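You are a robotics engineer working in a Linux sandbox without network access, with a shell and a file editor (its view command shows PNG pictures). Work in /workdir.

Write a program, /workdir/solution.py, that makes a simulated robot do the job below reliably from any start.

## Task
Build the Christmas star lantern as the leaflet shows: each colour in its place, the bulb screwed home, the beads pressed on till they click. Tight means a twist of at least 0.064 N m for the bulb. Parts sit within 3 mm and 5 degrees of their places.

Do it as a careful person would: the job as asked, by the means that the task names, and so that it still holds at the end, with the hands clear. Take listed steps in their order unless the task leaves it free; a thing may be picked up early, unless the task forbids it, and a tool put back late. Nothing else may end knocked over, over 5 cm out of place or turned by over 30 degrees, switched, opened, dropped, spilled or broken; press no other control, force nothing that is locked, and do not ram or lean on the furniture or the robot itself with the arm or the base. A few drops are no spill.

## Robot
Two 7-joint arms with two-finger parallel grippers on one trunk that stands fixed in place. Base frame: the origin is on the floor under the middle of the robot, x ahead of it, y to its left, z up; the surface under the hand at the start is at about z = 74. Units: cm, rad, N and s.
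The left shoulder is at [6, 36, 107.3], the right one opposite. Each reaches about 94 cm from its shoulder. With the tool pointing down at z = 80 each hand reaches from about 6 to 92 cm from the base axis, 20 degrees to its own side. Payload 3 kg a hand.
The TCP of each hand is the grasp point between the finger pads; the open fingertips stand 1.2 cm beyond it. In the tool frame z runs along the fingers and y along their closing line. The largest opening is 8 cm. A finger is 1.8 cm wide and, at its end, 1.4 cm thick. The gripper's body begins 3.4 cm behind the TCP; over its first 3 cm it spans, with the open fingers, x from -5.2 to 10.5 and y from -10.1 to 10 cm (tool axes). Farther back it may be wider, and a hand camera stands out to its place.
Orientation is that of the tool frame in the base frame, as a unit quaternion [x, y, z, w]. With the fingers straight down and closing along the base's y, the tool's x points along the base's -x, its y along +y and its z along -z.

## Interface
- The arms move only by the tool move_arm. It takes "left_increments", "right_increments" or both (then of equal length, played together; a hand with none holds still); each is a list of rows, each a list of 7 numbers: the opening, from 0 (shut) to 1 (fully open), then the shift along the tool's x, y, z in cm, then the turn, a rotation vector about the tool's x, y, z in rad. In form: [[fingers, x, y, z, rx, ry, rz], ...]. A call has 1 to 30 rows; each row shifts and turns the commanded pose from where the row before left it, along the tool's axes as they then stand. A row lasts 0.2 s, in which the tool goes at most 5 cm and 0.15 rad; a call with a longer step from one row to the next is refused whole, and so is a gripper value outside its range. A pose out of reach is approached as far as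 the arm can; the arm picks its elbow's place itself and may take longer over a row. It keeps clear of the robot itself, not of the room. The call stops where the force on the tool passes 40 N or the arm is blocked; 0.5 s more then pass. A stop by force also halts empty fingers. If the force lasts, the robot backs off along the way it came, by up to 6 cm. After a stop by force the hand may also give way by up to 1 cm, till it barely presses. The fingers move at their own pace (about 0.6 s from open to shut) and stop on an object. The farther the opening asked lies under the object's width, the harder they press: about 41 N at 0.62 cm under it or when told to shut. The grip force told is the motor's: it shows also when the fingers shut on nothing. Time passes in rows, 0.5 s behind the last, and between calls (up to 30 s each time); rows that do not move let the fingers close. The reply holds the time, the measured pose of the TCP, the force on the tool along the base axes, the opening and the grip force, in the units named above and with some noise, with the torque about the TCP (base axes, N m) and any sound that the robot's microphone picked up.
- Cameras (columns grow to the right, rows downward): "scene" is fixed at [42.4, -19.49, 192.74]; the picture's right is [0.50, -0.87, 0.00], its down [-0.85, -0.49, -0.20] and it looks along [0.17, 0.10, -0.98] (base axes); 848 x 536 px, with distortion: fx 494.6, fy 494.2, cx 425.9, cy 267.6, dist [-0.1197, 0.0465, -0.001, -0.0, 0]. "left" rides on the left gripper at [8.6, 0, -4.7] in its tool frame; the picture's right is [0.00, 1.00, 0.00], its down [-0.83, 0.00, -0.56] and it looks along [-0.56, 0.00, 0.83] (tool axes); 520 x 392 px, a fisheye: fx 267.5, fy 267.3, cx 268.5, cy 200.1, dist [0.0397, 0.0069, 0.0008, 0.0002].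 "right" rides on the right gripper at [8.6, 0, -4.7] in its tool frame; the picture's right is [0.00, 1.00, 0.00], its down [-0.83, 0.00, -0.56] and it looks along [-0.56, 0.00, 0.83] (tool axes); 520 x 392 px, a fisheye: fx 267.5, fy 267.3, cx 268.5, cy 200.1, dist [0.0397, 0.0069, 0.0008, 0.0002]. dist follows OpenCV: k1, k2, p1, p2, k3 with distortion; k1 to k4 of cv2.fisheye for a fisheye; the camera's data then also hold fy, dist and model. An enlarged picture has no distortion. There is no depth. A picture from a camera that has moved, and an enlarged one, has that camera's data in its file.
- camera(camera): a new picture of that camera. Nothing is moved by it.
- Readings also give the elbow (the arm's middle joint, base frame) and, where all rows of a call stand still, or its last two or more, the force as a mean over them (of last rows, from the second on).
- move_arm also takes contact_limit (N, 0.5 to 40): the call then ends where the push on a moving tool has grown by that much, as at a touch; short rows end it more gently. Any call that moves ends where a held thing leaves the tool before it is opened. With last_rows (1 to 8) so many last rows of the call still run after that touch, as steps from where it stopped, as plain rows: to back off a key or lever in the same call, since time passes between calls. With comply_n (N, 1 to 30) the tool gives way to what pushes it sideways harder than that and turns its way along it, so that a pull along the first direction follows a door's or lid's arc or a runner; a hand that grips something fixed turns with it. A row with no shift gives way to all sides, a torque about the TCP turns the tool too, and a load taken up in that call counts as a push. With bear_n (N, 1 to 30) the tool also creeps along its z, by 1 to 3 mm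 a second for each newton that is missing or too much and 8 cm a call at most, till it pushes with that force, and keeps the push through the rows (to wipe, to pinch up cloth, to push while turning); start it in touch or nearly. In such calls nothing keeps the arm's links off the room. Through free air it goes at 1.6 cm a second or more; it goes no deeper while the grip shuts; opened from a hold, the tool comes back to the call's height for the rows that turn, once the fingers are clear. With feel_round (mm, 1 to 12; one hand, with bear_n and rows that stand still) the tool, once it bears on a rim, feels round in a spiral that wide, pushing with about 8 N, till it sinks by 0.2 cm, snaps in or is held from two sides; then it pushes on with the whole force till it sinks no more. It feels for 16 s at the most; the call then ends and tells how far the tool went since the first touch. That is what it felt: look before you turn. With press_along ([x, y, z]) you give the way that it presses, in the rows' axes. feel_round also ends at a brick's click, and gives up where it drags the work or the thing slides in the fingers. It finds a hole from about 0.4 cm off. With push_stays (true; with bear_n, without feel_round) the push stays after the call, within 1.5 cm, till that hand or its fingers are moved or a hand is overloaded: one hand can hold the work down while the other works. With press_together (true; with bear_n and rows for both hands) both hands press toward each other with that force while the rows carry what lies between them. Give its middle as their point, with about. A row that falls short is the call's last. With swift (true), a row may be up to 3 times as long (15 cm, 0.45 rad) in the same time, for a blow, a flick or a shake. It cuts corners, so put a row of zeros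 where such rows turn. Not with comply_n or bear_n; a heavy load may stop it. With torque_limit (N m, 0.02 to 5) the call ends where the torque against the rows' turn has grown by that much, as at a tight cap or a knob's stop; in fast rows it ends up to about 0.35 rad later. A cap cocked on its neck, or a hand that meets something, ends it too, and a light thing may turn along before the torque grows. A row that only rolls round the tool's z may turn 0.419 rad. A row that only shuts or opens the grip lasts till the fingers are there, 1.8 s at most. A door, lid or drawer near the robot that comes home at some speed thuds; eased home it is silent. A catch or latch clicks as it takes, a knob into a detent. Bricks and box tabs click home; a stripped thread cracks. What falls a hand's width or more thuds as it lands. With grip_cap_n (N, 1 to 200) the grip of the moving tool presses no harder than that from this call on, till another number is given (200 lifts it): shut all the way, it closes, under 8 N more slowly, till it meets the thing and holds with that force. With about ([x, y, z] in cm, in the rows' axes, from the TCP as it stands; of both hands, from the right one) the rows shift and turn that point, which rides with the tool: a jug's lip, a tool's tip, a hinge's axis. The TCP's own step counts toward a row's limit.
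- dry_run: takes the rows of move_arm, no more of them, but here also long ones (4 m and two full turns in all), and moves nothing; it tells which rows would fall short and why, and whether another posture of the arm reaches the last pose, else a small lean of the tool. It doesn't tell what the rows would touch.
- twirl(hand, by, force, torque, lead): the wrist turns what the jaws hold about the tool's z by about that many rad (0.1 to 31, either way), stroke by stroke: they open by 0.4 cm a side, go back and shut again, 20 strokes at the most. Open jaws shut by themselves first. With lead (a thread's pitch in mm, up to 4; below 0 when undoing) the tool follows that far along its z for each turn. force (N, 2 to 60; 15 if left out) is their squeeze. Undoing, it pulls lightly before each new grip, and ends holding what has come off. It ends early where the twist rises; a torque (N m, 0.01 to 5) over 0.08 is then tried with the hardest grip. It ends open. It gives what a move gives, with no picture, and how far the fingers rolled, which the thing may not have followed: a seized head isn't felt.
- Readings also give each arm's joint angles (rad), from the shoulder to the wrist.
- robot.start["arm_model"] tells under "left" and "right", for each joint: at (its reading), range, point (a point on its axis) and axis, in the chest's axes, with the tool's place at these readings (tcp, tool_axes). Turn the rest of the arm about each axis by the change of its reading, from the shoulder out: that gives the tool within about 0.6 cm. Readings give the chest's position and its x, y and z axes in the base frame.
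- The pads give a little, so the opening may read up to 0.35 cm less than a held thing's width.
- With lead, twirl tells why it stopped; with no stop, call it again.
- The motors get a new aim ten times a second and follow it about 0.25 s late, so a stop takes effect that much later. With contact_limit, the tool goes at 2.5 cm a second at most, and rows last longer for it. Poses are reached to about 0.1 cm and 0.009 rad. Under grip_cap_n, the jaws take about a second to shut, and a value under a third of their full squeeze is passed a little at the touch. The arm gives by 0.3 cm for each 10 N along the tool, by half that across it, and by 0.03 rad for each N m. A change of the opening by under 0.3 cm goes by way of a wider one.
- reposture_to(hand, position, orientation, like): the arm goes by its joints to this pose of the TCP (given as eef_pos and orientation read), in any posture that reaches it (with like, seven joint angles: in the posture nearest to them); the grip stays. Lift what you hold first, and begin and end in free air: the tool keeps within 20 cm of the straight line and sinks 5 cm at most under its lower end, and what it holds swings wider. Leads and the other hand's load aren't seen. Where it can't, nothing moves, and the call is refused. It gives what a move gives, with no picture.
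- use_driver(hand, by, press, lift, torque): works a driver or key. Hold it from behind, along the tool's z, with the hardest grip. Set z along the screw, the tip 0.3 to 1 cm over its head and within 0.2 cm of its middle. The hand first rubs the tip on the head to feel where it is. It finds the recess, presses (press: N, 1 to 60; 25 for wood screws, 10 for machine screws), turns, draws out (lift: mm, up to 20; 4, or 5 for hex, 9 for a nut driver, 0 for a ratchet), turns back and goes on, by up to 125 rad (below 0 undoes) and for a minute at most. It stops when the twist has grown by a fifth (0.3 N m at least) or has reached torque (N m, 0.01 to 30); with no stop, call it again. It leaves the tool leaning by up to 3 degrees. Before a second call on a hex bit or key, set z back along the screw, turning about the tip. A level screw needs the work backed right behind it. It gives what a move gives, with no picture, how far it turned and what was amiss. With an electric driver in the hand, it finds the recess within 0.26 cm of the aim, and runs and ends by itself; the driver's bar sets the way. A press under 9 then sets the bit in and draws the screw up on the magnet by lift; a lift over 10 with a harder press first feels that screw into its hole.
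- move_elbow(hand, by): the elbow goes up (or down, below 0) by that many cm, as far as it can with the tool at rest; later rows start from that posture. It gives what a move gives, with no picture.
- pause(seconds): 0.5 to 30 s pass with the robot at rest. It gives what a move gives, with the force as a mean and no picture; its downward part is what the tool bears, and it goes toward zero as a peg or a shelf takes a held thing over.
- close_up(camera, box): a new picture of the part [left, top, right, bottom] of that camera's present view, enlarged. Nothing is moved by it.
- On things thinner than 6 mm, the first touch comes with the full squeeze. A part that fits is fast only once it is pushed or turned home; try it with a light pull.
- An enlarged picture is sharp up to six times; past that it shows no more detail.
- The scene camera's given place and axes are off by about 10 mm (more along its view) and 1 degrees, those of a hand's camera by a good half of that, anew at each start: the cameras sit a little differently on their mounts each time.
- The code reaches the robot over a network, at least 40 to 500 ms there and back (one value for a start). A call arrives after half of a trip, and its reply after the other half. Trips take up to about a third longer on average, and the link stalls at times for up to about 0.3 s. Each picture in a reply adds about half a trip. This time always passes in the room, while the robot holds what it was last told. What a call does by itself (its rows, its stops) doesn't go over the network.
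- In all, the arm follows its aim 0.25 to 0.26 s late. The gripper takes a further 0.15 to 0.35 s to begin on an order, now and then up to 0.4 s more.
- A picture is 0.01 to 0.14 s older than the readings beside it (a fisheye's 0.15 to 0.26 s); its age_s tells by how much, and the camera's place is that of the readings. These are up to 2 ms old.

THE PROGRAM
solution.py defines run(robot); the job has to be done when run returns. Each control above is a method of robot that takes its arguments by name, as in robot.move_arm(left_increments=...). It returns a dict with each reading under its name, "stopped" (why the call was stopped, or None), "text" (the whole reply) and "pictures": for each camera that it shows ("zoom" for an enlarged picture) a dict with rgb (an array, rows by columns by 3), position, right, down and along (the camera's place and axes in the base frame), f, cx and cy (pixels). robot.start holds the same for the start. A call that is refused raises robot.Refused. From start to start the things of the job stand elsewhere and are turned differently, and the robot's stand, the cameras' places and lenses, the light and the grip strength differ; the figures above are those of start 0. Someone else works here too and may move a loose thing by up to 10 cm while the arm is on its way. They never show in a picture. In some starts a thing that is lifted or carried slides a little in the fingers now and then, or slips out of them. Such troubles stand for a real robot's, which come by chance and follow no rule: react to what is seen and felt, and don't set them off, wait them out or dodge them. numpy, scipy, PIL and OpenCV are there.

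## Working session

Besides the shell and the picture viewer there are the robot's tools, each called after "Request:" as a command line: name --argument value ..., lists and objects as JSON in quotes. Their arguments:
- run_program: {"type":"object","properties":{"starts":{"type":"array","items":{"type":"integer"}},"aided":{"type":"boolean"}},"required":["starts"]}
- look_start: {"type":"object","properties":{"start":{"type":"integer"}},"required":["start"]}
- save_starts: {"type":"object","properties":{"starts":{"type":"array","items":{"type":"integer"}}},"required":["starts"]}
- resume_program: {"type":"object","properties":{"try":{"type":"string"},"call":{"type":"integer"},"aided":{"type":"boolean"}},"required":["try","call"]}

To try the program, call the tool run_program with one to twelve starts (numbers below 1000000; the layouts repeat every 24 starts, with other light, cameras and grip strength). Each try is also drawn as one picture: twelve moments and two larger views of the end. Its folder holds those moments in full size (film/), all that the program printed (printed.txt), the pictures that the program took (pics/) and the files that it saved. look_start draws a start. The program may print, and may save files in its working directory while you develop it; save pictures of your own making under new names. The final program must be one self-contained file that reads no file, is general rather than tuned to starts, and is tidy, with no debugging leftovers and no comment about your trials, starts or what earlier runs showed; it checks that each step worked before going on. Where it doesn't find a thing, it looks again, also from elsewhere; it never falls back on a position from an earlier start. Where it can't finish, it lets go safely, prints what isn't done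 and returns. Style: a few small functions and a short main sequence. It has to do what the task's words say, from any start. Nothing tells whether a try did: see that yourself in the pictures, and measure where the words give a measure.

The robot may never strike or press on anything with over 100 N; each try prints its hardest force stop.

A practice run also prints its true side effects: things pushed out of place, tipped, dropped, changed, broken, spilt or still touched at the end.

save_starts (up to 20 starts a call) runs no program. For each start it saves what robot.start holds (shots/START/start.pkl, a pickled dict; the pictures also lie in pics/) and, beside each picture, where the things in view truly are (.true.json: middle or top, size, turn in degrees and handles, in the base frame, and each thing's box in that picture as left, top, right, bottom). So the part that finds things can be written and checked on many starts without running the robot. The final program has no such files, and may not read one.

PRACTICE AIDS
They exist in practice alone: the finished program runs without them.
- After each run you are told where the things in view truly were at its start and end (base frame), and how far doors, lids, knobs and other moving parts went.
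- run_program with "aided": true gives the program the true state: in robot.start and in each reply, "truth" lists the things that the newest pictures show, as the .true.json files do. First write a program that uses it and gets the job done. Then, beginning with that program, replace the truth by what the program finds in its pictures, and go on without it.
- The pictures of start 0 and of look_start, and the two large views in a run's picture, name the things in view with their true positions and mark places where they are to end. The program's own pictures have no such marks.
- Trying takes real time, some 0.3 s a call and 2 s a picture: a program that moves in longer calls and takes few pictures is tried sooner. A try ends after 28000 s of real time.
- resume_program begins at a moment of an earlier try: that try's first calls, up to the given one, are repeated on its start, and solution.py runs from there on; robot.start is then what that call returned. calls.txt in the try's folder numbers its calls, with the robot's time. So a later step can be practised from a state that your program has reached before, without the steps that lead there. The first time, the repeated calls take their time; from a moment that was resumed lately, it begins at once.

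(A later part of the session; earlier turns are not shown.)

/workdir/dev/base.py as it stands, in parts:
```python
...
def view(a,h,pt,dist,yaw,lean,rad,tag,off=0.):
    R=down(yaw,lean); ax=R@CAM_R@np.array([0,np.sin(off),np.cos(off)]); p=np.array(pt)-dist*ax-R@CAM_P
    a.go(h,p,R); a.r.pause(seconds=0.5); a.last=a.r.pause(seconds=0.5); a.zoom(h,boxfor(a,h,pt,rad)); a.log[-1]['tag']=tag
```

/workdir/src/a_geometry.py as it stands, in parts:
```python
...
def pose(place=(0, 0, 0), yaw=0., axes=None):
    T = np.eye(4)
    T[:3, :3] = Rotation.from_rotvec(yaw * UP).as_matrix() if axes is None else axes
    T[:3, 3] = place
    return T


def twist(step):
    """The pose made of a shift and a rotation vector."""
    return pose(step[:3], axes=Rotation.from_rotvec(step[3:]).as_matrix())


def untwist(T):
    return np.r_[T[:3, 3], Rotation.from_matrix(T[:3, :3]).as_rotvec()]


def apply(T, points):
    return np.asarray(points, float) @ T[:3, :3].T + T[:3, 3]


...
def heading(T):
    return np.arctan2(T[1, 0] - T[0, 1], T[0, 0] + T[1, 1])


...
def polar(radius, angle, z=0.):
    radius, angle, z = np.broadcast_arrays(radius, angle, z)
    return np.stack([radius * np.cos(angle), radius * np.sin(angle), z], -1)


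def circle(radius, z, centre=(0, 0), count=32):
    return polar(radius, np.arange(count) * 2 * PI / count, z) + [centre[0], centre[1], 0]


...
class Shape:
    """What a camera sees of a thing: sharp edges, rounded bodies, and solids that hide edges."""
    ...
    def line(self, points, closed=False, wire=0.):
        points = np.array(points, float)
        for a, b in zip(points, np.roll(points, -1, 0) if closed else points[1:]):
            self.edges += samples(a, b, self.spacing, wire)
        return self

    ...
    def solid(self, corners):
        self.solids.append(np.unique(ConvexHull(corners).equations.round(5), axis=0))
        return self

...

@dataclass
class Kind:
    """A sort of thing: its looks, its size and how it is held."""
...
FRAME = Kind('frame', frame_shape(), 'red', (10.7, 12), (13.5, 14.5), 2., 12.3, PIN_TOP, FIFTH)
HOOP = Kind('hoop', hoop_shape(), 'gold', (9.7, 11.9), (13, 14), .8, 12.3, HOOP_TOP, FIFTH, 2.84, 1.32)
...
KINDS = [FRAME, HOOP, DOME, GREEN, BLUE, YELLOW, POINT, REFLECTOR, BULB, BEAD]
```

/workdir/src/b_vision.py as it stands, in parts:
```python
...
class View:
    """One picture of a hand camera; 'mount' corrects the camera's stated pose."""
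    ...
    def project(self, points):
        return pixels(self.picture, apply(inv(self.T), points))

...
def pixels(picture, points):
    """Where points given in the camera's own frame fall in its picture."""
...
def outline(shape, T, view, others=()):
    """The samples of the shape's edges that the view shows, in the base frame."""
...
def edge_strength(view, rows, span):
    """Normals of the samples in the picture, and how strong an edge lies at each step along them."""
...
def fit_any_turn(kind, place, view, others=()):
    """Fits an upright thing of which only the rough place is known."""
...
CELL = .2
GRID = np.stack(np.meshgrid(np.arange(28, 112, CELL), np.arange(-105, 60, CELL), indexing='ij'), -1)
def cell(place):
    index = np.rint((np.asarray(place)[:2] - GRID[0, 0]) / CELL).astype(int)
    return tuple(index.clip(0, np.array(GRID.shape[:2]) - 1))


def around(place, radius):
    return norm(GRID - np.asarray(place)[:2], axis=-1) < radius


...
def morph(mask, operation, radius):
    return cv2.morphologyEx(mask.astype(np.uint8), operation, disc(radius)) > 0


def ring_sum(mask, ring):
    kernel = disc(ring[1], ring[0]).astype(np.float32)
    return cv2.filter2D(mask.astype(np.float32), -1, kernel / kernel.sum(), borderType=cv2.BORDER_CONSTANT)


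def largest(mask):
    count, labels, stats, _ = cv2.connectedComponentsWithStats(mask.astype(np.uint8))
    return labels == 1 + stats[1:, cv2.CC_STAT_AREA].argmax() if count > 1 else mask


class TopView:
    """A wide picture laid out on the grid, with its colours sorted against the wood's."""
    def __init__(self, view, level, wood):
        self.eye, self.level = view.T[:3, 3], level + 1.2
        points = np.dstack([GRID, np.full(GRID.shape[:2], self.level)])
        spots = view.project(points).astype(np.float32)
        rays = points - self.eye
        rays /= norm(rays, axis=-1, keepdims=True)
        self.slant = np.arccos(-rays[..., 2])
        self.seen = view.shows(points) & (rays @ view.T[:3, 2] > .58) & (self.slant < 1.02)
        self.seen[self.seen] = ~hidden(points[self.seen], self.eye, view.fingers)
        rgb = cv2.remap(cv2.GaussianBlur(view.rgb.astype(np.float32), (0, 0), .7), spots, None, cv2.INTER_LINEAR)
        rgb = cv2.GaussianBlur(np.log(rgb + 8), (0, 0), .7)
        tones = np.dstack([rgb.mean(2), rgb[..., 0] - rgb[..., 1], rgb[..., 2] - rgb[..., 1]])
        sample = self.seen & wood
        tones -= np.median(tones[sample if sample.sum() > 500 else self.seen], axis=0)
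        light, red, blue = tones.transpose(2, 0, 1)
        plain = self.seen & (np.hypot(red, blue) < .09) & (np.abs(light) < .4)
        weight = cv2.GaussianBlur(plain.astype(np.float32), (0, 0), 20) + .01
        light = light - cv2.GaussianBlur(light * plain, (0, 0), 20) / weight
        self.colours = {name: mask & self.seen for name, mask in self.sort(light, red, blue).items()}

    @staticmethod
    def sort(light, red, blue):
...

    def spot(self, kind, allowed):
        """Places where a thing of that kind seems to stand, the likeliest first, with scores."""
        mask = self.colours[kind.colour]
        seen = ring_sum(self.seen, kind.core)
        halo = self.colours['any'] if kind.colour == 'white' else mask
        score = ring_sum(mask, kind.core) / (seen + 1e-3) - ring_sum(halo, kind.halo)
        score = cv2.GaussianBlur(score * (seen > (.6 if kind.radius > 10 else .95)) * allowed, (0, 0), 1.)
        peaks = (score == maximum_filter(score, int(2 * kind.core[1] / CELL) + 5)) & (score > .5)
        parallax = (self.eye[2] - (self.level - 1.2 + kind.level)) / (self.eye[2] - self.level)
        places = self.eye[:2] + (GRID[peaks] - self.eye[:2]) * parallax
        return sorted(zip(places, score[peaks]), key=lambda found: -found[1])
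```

View /tmp/m.png

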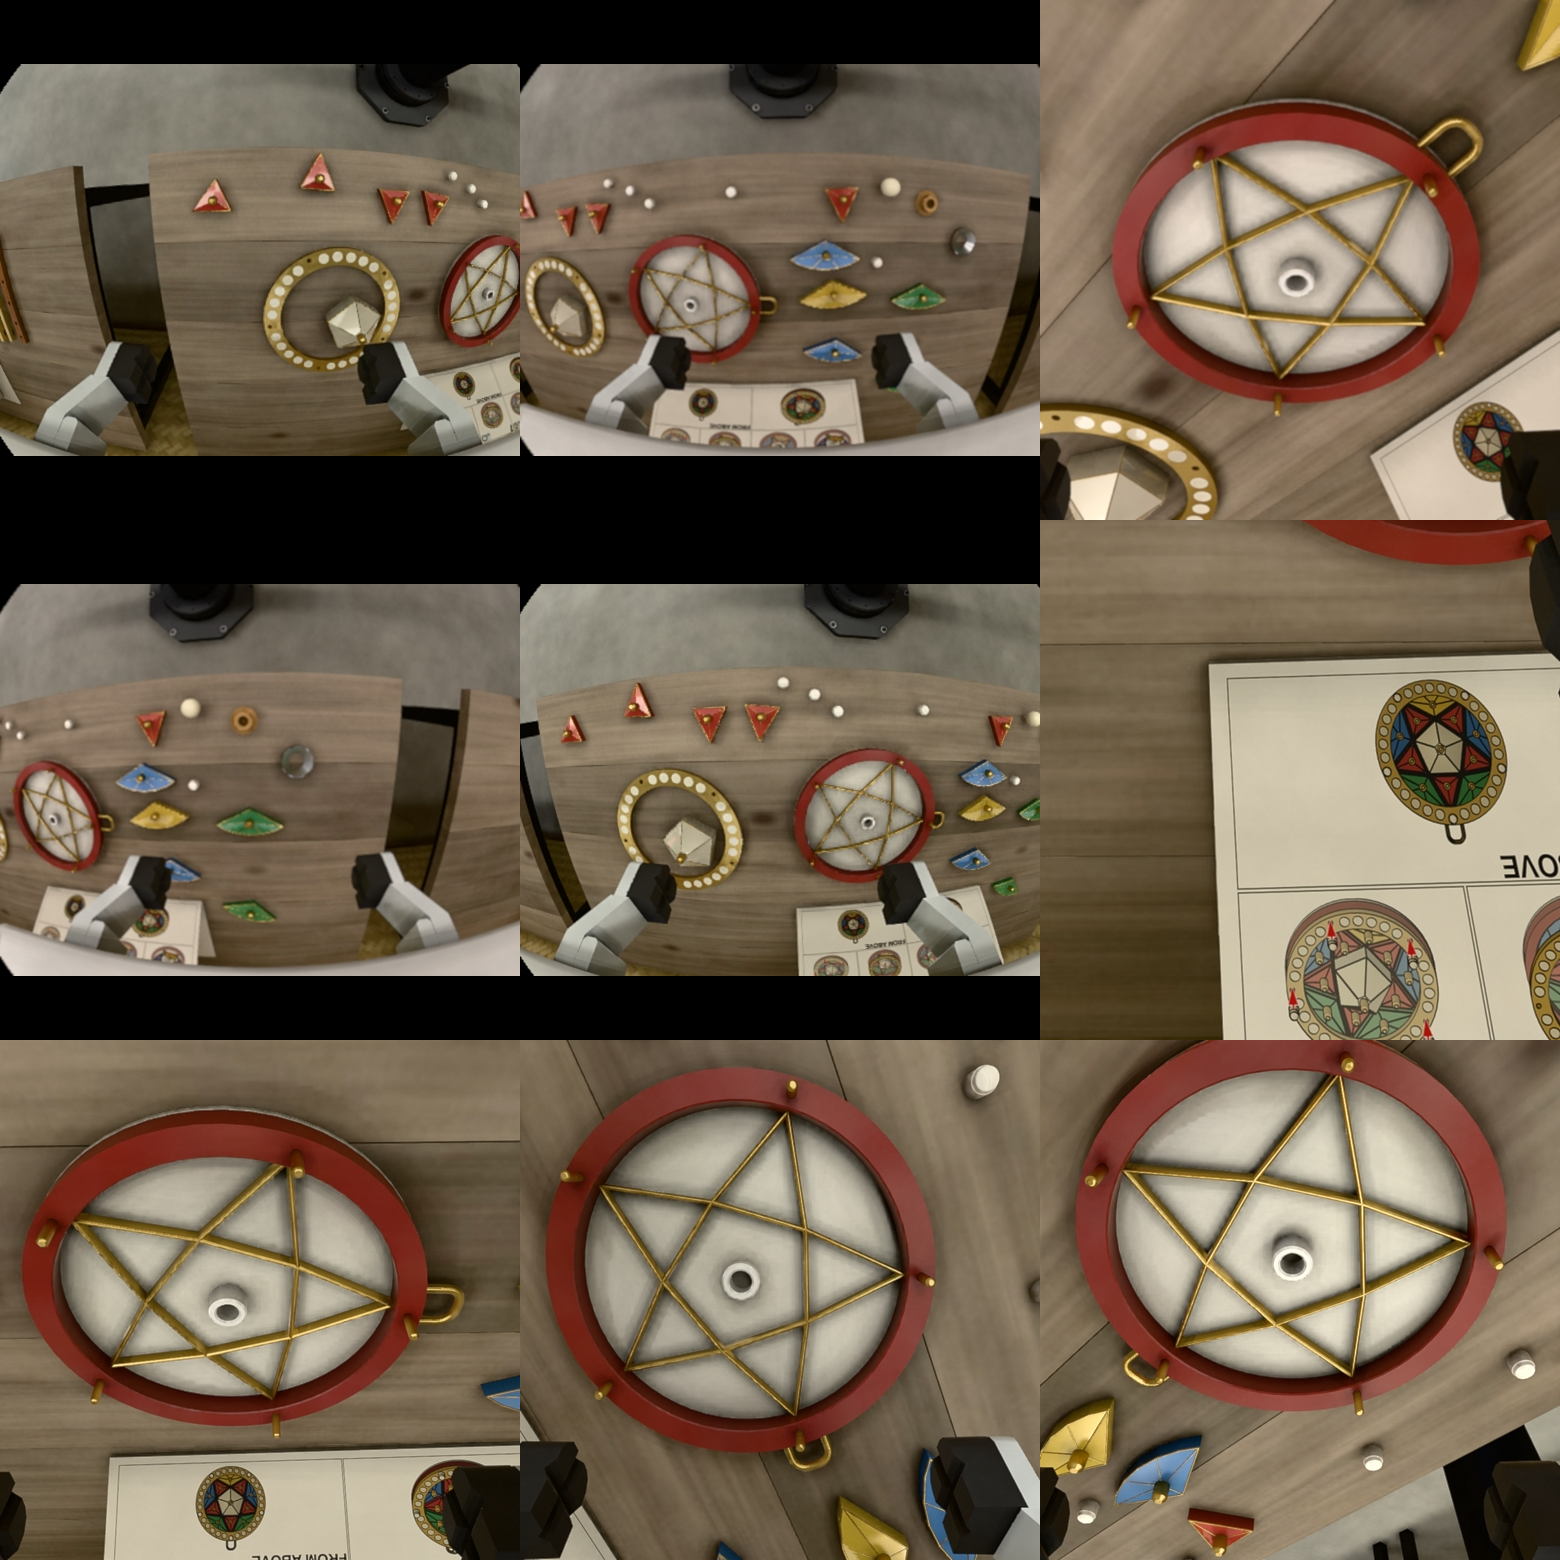

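```bash
cd /workdir && cat > dev/lib.py <<'E'
import pickle,json,time,glob,sys,os
for _f in sorted(glob.glob('/workdir/src/[a-y]_*.py')): exec(compile(open(_f).read(),_f,'exec'))
np.set_printoptions(precision=3,suppress=True,linewidth=170)
def fingers0(T,w):
    s=Shape()
    for sg in(1,-1): s.solid(np.r_[box((-1.1,1.1),(sg*(w/2-.1),sg*(w/2+1.7)),(1.4,)),box((-1.5,1.5),(sg*(w/2-.1),sg*(w/2+3.5)),(-3.6,))])
    s.solid(box((-3,3),(-11,11),(-3.2,-9))); return [(s,T)]
def draw(view,things,others=(),im=None,col=(0,255,0)):
    im=view.rgb.copy() if im is None else im
    for sh,T in things:
        r=outline(sh,T,view,others)
        for u in view.project(r[:,:3]): cv2.circle(im,(int(round(u[0]*8)),int(round(u[1]*8))),6,col,-1,cv2.LINE_AA,3)
    return im
def mont(ims,cols,path='/tmp/m.png',size=None):
    if size: ims=[cv2.resize(i,None,fx=size/max(i.shape),fy=size/max(i.shape),interpolation=cv2.INTER_AREA) for i in ims]
    h=max(i.shape[0] for i in ims);w=max(i.shape[1] for i in ims)
    ims=[np.pad(i,((0,h-i.shape[0]),(0,w-i.shape[1]),(0,0))) for i in ims]
    while len(ims)%cols: ims.append(np.zeros_like(ims[0]))
    cv2.imwrite(path,np.vstack([np.hstack(ims[i:i+cols]) for i in range(0,len(ims),cols)])[...,::-1])
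def truth(s):
    return json.load(open(f'/workdir/shots/{s}/pics/000_scene.true.json'))['things']+json.load(open(f'/workdir/shots/{s}/pics/000_left.true.json'))['things']+json.load(open(f'/workdir/shots/{s}/pics/000_right.true.json'))['things']
E
cat > /tmp/t2.py <<'E'
exec(open('/workdir/dev/lib.py').read())
from scipy.optimize import least_squares
ims=[];out={}
for s in (0,1,12,15,17,22):
    L=pickle.load(open(f'runs/006_start{s}/log.pkl','rb')); tr=[t for t in truth(s) if t['name']=='lantern frame'][0]
    yaw=np.radians(tr['turn']+90) if 'turn' in tr else np.radians([v for k,v in tr.items() if 'yaw' in k or 'turn' in k][0]+90)
    c=np.array(tr['centre'])-polar(1.55,yaw); c[2]=74
    obs=[]
    for e in L:
        if e['tag']!='frame': continue
        v=View(e['pic'],np.eye(4),fingers0(pose(e['pose'][0],axes=e['pose'][1]),8))
        t0=time.time(); T,sc=fit_any_turn(FRAME,c+[.5,-.4,0],v); t1=time.time()
        T=T@pose(yaw=round((yaw-heading(T))/FIFTH)*FIFTH)
        T2,sc2=fit(FRAME.shape,T,v,np.array([.4,.4,.6,.02,.02,.02]),rounds=4)
        print(s,e['hand'],round(sc,2),round(sc2,2),untwist(inv(pose(c,yaw))@T2),'%.1f %.1f'%(t1-t0,time.time()-t1))
        obs.append((e['hand'],v,T2))
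    pts=np.r_[circle(11.3,RIM_TOP,count=10),circle(5,1.,count=5),circle(11.3,PIN_TOP,count=5)]
    def res(x):
        F=pose(x[:3],x[3]); r=[]
        for h,v,T in obs:
            m=twist(x[4:10] if h=='right' else x[10:16])
            r.append((pixels(v.picture,apply(inv(v.stated@m)@F,pts))-v.project(apply(T,pts))).ravel())
        return np.r_[np.concatenate(r),x[4:]/np.tile([.5,.5,.5,.012,.012,.012],2)*.3]
    r=least_squares(res,np.r_[c,yaw,np.zeros(12)],x_scale='jac')
    print('  rms',np.sqrt((r.fun[:-12]**2).mean()).round(2),'frame',r.x[:4]-np.r_[c,yaw],'R',r.x[4:10],'L',r.x[10:])
    out[s]=r.x
pickle.dump(out,open('/tmp/cal.pkl','wb'))
E
python3 /tmp/t2.py
```

```text
0 left 0.42 0.8 [-0.734 -0.022 -0.957  0.009  0.01   0.016] 2.2 0.2
0 right 0.77 0.82 [-0.568  0.421 -0.011  0.003  0.01   0.01 ] 2.4 0.3
0 right 0.67 0.8 [-0.576 -0.512  0.263 -0.004  0.006  0.013] 2.3 0.3
0 right 0.76 0.77 [ 0.227 -0.821  0.073 -0.006 -0.003  0.011] 2.2 0.4
  rms 0.18 frame [ 0.026  0.046  0.091 -0.007] R [ 0.733  0.306  0.263 -0.004 -0.004  0.019] L [ 0.669  0.246 -1.167  0.001 -0.003  0.026]
1 left 0.37 0.82 [-0.382  0.502  1.605 -0.004 -0.001  0.01 ] 2.2 0.3
1 right 0.72 0.82 [ 0.595 -0.636 -0.246 -0.002 -0.01   0.01 ] 2.2 0.2
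1 right 0.54 0.81 [ 0.776  0.167 -0.495  0.011 -0.004  0.01 ] 2.0 0.3
1 right 0.67 0.78 [ 0.042  1.015 -0.302  0.01   0.009  0.011] 2.4 0.2
  rms 0.1 frame [-0.031  0.093  0.066  0.007] R [ 0.725  0.106 -0.634  0.011 -0.001  0.003] L [ 0.171 -0.347  1.543  0.004 -0.001  0.003]
12 left 0.49 0.82 [ 0.034  0.779 -0.429  0.009  0.01   0.009] 2.0 0.3
12 right 0.47 0.83 [ 0.4    0.131 -0.512 -0.002 -0.005  0.009] 2.4 0.3
12 right 0.5 0.81 [-0.034  0.197 -0.639  0.007 -0.004  0.011] 2.1 0.3
12 right 0.53 0.8 [-0.356  0.274 -0.537  0.008  0.004  0.011] 1.9 0.3
  rms 0.15 frame [-0.046  0.071  0.008  0.003] R [ 0.026  0.226 -0.658  0.006 -0.002  0.008] L [-0.428  0.245 -0.028 -0.012 -0.     0.007]
15 left 0.68 0.8 [-0.124 -0.032 -0.303 -0.004  0.004  0.001] 2.2 0.3
15 right 0.38 0.82 [ 0.332  0.336 -1.09   0.004  0.005  0.004] 2.1 0.3
15 right 0.4 0.81 [-0.385 -0.205 -1.052 -0.001  0.007  0.002] 2.2 0.2
15 right 0.41 0.81 [-0.274 -0.317 -1.123 -0.006  0.003  0.004] 2.1 0.3
  rms 0.08 frame [ 0.077 -0.078  0.034 -0.002] R [-0.144  0.428 -1.003 -0.004 -0.008  0.002] L [ 0.026  0.365 -0.18   0.001  0.003  0.006]
17 left 0.42 0.81 [ 0.148  0.621  1.104 -0.005  0.002  0.005] 2.5 0.2
17 right 0.76 0.83 [ 0.041  0.041  0.146  0.004  0.011 -0.001] 2.2 0.3
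17 right 0.78 0.8 [ 0.047  0.194  0.113 -0.009  0.005 -0.002] 2.3 0.3
17 right 0.77 0.8 [-0.026  0.141  0.15  -0.008 -0.003 -0.   ] 2.4 0.3
  rms 0.15 frame [-0.01   0.077  0.049  0.011] R [-0.103 -0.44   0.036 -0.01   0.004 -0.011] L [-0.587 -0.153  1.107  0.004  0.006 -0.002]
22 left 0.8 0.84 [-0.29  -0.177  0.068 -0.008 -0.002 -0.006] 2.3 0.2
22 right 0.62 0.82 [ 0.39  -0.336  0.246 -0.011 -0.007 -0.002] 2.0 0.3
22 right 0.79 0.81 [ 0.358  0.304 -0.     0.003 -0.013  0.003] 2.1 0.3
22 right 0.68 0.8 [-0.236  0.501  0.163  0.011  0.001  0.001] 2.0 0.2
  rms 0.08 frame [-0.063 -0.043  0.032 -0.001] R [ 0.053 -0.24  -0.151  0.007  0.007  0.006] L [-0.039  0.312  0.091  0.007  0.007 -0.001]
```

```bash
cd /workdir && cat > /tmp/t3.py <<'E'
exec(open('/workdir/dev/lib.py').read())
from scipy.optimize import minimize
cal=pickle.load(open('/tmp/cal.pkl','rb'))
V=[]
for s in (0,1,12,15,17,22):
    x=cal[s]; F=pose(x[:3],x[3])
    for e in pickle.load(open(f'runs/006_start{s}/log.pkl','rb')):
        if e['tag']=='frame': V.append((View(e['pic'],twist(x[4:10] if e['hand']=='right' else x[10:]),fingers0(pose(e['pose'][0],axes=e['pose'][1]),8)),F))
def loop(p):
    c,r,z,w=p
    arc=polar(r,np.linspace(-PI/2,PI/2,7),z)+[c,0,0]
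    return Shape(.15).line(np.r_[[[12.3,-r,z]],arc,[[12.3,r,z]]],wire=w)
def sc(sh,v,T,F):
    rows=outline(sh,T,v,[(FRAME.shape,F)])
    if len(rows)<10: return np.nan
    st=edge_strength(v,rows,2)[1]; st=(st*[.5,.9,1,.9,.5]).max(1)
    return (st/(st+3)).mean()
ims=[]
for v,F in V[1:24:3]:
    g=np.stack(np.meshgrid(np.arange(11,17,.02),np.arange(-3,3,.02),indexing='ij'),-1)
    ims.append(cv2.remap(v.rgb,v.project(apply(F,np.dstack([g,np.full(g.shape[:2],.3)]))).astype(np.float32),None,1))
mont(ims,4)
best=max(((np.nanmean([sc(loop(p),v,F,F) for v,F in V[::3]]),p) for p in [(c,1.1,z,.28) for c in(13.6,13.8,14,14.2) for z in(.3,.8,1.3,1.8)]))
print(best)
r=minimize(lambda p:-np.nanmean([sc(loop(p),v,F,F) for v,F in V[::2]]),best[1],method='Nelder-Mead',options=dict(maxfev=90,initial_simplex=np.r_[[best[1]],best[1]+np.diag([.1,.1,.15,.04])]));print(r.x,r.fun)
for v,F in V: print([round(float(sc(loop(r.x),v,F@pose(yaw=a),F)),2) for a in FIFTHS],end=' ')
E
python3 /tmp/t3.py
```

```text
(np.float64(0.40858322774565253), (14.2, 1.1, 0.3, 0.28))
[14.164  1.454  0.633  0.002] -0.6375382700627741
[0.49, 0.03, 0.09, 0.02, 0.02] [0.47, 0.02, 0.02, 0.05, 0.04] [0.71, 0.04, 0.12, 0.04, 0.03] [0.65, 0.09, 0.12, nan, 0.01] [0.67, 0.07, 0.02, 0.04, 0.01] [0.45, 0.16, 0.02, 0.04, 0.02] [0.61, 0.04, 0.03, 0.04, 0.02] [0.55, 0.03, 0.06, 0.02, 0.1] [0.68, 0.03, 0.03, 0.02, 0.07] [0.48, 0.07, 0.03, 0.02, 0.03] [0.61, 0.01, 0.03, 0.03, 0.02] [0.57, 0.01, 0.08, 0.05, 0.02] [0.67, 0.04, 0.02, 0.03, 0.03] [0.48, 0.06, 0.04, 0.02, 0.04] [0.64, 0.08, 0.02, 0.02, 0.01] [0.56, 0.1, 0.13, 0.05, 0.02] [0.68, 0.05, 0.03, 0.02, 0.02] [0.46, 0.04, 0.02, 0.03, 0.03] [0.61, 0.05, 0.03, 0.03, 0.02] [0.55, 0.18, 0.02, 0.04, 0.06] [0.68, 0.04, 0.02, 0.03, 0.07] [0.48, 0.09, 0.03, 0.03, 0.14] [0.6, 0.06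, 0.05, 0.03, 0.05] [0.54, 0.07, 0.04, 0.02, 0.02] 
```

View /tmp/m.png

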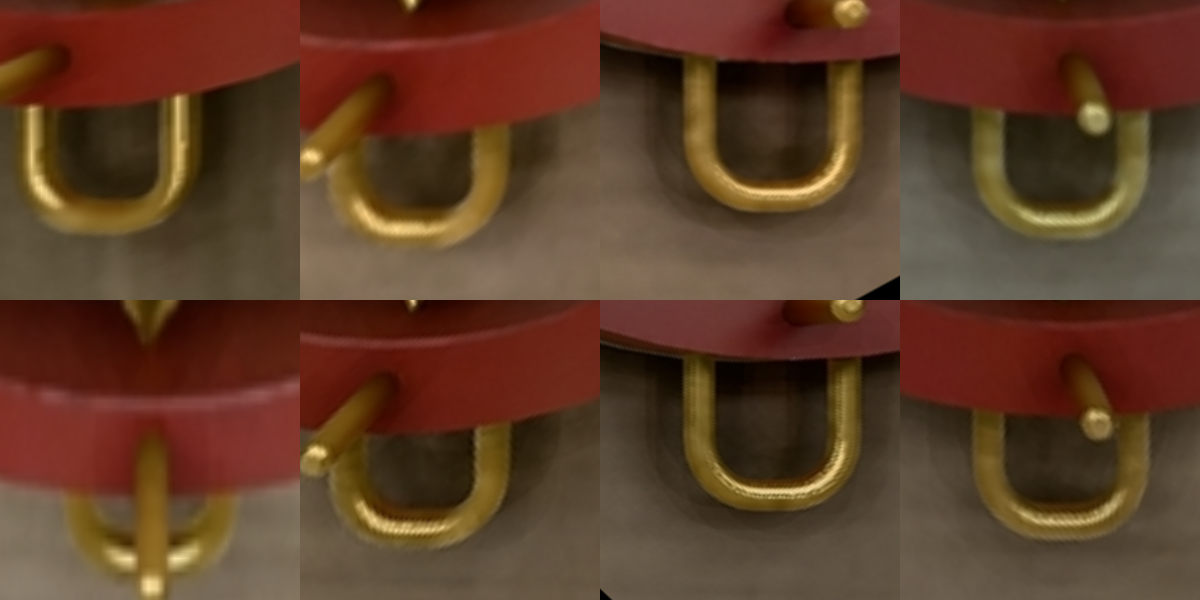

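```bash
cd /workdir && cat >> /tmp/t3b.py <<'E'
src=open('/tmp/t3.py').read().split('ims=[]')[0]; exec(src)
def loop(z,e,w=.3):
    half=np.array([(12.3,1.43,z),(e-1.05,1.43,z),(e-.33,1.1,z),(e,.4,z)])
    return Shape(.15).line(np.r_[half,half[::-1]*[1,-1,1]],wire=w)
for z in(.8,1.1,1.4):
  print(z,[round(float(np.nanmean([sc(loop(z,e),v,F,F) for v,F in V[::2]])),2) for e in(14.8,14.9,15,15.1)])
print([np.round([sc(loop(1.1,15.),v,F@pose(yaw=a),F) for a in FIFTHS],2).tolist() for v,F in V[:8]])
E
python3 /tmp/t3b.py
python3 - <<'E'
exec(open('/workdir/dev/lib.py').read())
for s in range(24):
    T={(t['name'],tuple(t['centre'])) for t in truth(s)}
    far=sorted([(n.split()[0][:4],int(np.hypot(c[0]-6,c[1]+36)),int(np.hypot(c[0]-6,c[1]-36))) for n,c in T if np.hypot(c[0]-6,c[1]+36)>76 and 'leaf' not in n])
    print(s,' '.join(f'{a}:{b}/{c}' for a,b,c in far))
E
```

```text
0.8 [0.47, 0.52, 0.57, 0.58]
1.1 [0.63, 0.65, 0.64, 0.61]
1.4 [0.63, 0.61, 0.56, 0.5]
[[0.68, 0.01, 0.01, 0.0, 0.01], [0.61, 0.0, 0.0, 0.04, 0.04], [0.67, 0.02, 0.03, 0.01, 0.01], [0.64, 0.05, 0.05, nan, 0.0], [0.6, 0.01, 0.01, 0.01, 0.02], [0.34, 0.04, 0.01, 0.01, 0.02], [0.65, 0.01, 0.01, 0.01, 0.01], [0.75, 0.0, 0.02, 0.01, 0.02]]
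0 bead:77/61 fan:77/69 fan:87/79 fan:88/65 fan:103/85 refl:86/54
1 bead:91/85 fan:79/77 fan:81/53 fan:82/66
2 fan:82/81 fan:83/64 fan:95/81
3 bead:79/44 bulb:81/62 fan:83/77 fan:89/57 fan:94/79 refl:76/52
4 bulb:77/57 fan:82/77 fan:85/69 fan:96/79 fan:100/72 refl:84/52
5 fan:81/77 fan:82/63 fan:93/60 fan:99/74 refl:84/44 star:88/71
6 bead:90/77 fan:78/74 fan:80/59 fan:88/69 refl:80/41
7 bead:88/58 bulb:78/51 fan:76/58 fan:84/80 fan:91/72 refl:88/52
8 fan:81/69 fan:86/85 fan:96/78 refl:80/52
9 bead:77/73 bulb:86/60 fan:81/68 fan:90/83 fan:92/71 fan:103/73 refl:93/60
10 bead:91/86 bulb:77/57 fan:76/69 fan:84/79 fan:91/66 fan:103/80 refl:83/55
11 bulb:87/50 fan:78/66 fan:93/76 fan:95/59 fan:98/72
12 bulb:79/57 fan:79/70 fan:81/88 fan:90/81
13 bulb:78/55 fan:84/84 fan:90/72 fan:98/85 refl:84/61 star:79/45
14 fan:84/85 fan:86/73
15 bead:93/76 bulb:92/58 fan:82/55 fan:83/76 fan:89/69 refl:98/86
16 bead:84/51 bulb:77/75 fan:85/62 fan:90/85 fan:98/78 star:79/42
17 fan:80/51 fan:88/88 fan:91/76 refl:81/66
18 fan:81/56 fan:81/78 fan:89/72 refl:78/45
19 bead:79/64 fan:77/80 fan:78/70 fan:88/69
20 fan:82/87 fan:85/66 fan:93/80
21 fan:77/53 fan:89/72
22 fan:81/75 fan:93/82 fan:96/66 fan:109/88 refl:84/62
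23 fan:83/87 fan:85/73
```

```bash
cd /workdir && python3 - <<'E'
s=open('src/a_geometry.py').read()
s=s.replace('''@dataclass
class Kind:''','''def loop_shape():
    side = np.array([(12.3, 1.43, 1.15), (13.85, 1.43, 1.15), (14.57, 1.1, 1.15), (14.9, .4, 1.15)])
    return Shape(.15).line(np.r_[side, side[::-1] * [1, -1, 1]], wire=.3)


@dataclass(eq=False)
class Kind:''')
open('src/a_geometry.py','w').write(s)
s=open('src/b_vision.py').read()
s=s.replace('''        self.colours = {name: mask & self.seen for name, mask in self.sort(light, red, blue).items()}
''','''        self.colours = {name: mask & self.seen for name, mask in self.sort(light, red, blue).items()}
        self.bare = plain & ~self.colours['any']
''')
open('src/b_vision.py','w').write(s)
E
cat > src/c_table.py <<'E'


def distance_to(mask):
    return cv2.distanceTransform((~mask).astype(np.uint8), cv2.DIST_L2, 5).clip(0, 1e4) * CELL


def hull_of(mask):
    corners = cv2.convexHull(cv2.findNonZero(mask.astype(np.uint8)))
    return cv2.fillConvexPoly(np.zeros(mask.shape, np.uint8), corners, 1) > 0


class Table:
    """What the wide pictures have shown of the table and of the things on it."""

    def __init__(self):
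        self.level, self.frame = 74., None
        self.wood, self.paper, self.no_paper, self.clutter = np.zeros((4, *GRID.shape[:2]), bool)
        self.top = around((65, -20), 30)
        self.slant = np.full(GRID.shape[:2], 2.)
        self.places = {kind: [] for kind in KINDS}

    def note(self, views):
        tops = [TopView(view, self.level, self.top) for view in views]
        for top in tops:
            self.wood |= morph(top.bare, cv2.MORPH_OPEN, 1.)
        self.top = hull_of(largest(morph(self.wood, cv2.MORPH_CLOSE, .4)))
        for top in tops:
            self.note_leaflet(top)
        for top in tops:
            self.note_things(top)

    def note_leaflet(self, top):
        sheet = morph(top.colours['pale'], cv2.MORPH_OPEN, .4) & self.top
        for kind in (FRAME, HOOP):
            for place, _ in top.spot(kind, self.top)[:1]:
                sheet &= ~around(place, 13)
        self.paper |= morph(morph(sheet, cv2.MORPH_CLOSE, 3), cv2.MORPH_OPEN, 3)
        self.leaflet = largest(morph(self.paper & ~self.wood, cv2.MORPH_OPEN, 2))

    def note_things(self, top):
        fresh = top.seen & (top.slant < np.maximum(self.slant + .1, .7))
        self.slant[fresh], self.clutter[fresh] = top.slant[fresh], top.colours['any'][fresh]
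        allowed = morph(self.top, cv2.MORPH_ERODE, .6) & (distance_to(self.leaflet) > 1.5)
        for kind in KINDS:
            judged = fresh & top.covers(kind)
            kept = [(place, score) for place, score in self.places[kind] if not judged[cell(place)]]
            new = [(place, score) for place, score in top.spot(kind, allowed) if fresh[cell(place)]]
            self.places[kind] = []
            for place, score in sorted(new, key=lambda found: -found[1]) + kept:
                if allowed[cell(place)] and not (kind.radius > 4.5 and kind.colour != 'red' and 0):
                    self.places[kind].append((place, score))
                    allowed &= ~(around(place, kind.core[1] + 1.3) & ~around(place, 8.5 * (kind is HOOP)))
E
python3 - <<'E'
s=open('/workdir/src/b_vision.py').read()
a=s.index('    def spot(self, kind, allowed):')
s=s[:a]+'''    def covers(self, kind):
        """Where enough of a thing of that kind would be in the picture."""
        return ring_sum(self.seen, kind.core) > (.6 if kind.radius > 10 else .95)

    def spot(self, kind, allowed):
        """Places where a thing of that kind seems to stand, the likeliest first, with scores."""
        mask = self.colours[kind.colour]
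        halo = self.colours['any'] if kind.colour == 'white' else mask
        score = ring_sum(mask, kind.core) / (ring_sum(self.seen, kind.core) + 1e-3) - ring_sum(halo, kind.halo)
        score = cv2.GaussianBlur(score * self.covers(kind) * allowed, (0, 0), 1.)
        peaks = (score == maximum_filter(score, int(2 * kind.core[1] / CELL) + 5)) & (score > .5)
        parallax = (self.eye[2] - (self.level - 1.2 + kind.level)) / (self.eye[2] - self.level)
        places = self.eye[:2] + (GRID[peaks] - self.eye[:2]) * parallax
        return sorted(zip(places, score[peaks]), key=lambda found: -found[1])
'''
open('/workdir/src/b_vision.py','w').write(s)
E
cat >> dev/lib.py <<'E'
def table_pic(tb,views):
    im=np.zeros((*GRID.shape[:2],3),np.uint8); best=np.full(GRID.shape[:2],9.)
    for v in views:
        tv=TopView(v,tb.level,tb.top); r=cv2.remap(v.rgb,v.project(np.dstack([GRID,np.full(GRID.shape[:2],75.2)])).astype(np.float32),None,1)
        m=tv.seen&(tv.slant<best); im[m]=r[m]; best[m]=tv.slant[m]
    for m,c in((tb.top,(255,255,255)),(tb.leaflet,(255,0,255)),(tb.clutter&tb.top,(0,90,255))):
        cv2.drawContours(im,cv2.findContours(m.astype(np.uint8),cv2.RETR_LIST,cv2.CHAIN_APPROX_NONE)[0],-1,c,1)
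    for k,l in tb.places.items():
        for p,sc in l: cv2.putText(im,f'{k.name[:3]}{sc:.1f}',tuple(int(c) for c in cell(p)[::-1]),0,.4,(0,255,255))
    return im
E
cat > /tmp/t4.py <<'E'
exec(open('/workdir/dev/lib.py').read())
ims=[]
for s in (0,1,12,15,17,22):
    vs=[View(e['pic'],np.eye(4),fingers0(pose(e['pose'][0],axes=e['pose'][1]),8)) for e in pickle.load(open(f'runs/006_start{s}/log.pkl','rb')) if e['tag']=='survey']
    tb=Table(); t0=time.time(); tb.note(vs); print(s,time.time()-t0,{k.name:len(v) for k,v in tb.places.items()})
    ims.append(table_pic(tb,vs))
mont(ims,2)
E
python3 /tmp/t4.py
```

```text
0 15.025927066802979 {'frame': 1, 'hoop': 1, 'dome': 3, 'green fan pane': 2, 'blue fan pane': 2, 'yellow fan pane': 4, 'star point': 5, 'reflector': 1, 'bulb': 1, 'bead': 5}
1 14.886718988418579 {'frame': 1, 'hoop': 1, 'dome': 4, 'green fan pane': 2, 'blue fan pane': 2, 'yellow fan pane': 4, 'star point': 5, 'reflector': 1, 'bulb': 1, 'bead': 5}
12 17.210960149765015 {'frame': 0, 'hoop': 2, 'dome': 4, 'green fan pane': 2, 'blue fan pane': 2, 'yellow fan pane': 6, 'star point': 10, 'reflector': 1, 'bulb': 1, 'bead': 7}
15 15.348237991333008 {'frame': 1, 'hoop': 1, 'dome': 4, 'green fan pane': 2, 'blue fan pane': 3, 'yellow fan pane': 3, 'star point': 5, 'reflector': 0, 'bulb': 2, 'bead': 4}
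17 14.910693883895874 {'frame': 1, 'hoop': 1, 'dome': 3, 'green fan pane': 2, 'blue fan pane': 2, 'yellow fan pane': 3, 'star point': 5, 'reflector': 1, 'bulb': 1, 'bead': 5}
22 15.908488988876343 {'frame': 1, 'hoop': 1, 'dome': 4, 'green fan pane': 2, 'blue fan pane': 2, 'yellow fan pane': 2, 'star point': 5, 'reflector': 1, 'bulb': 1, 'bead': 5}
```

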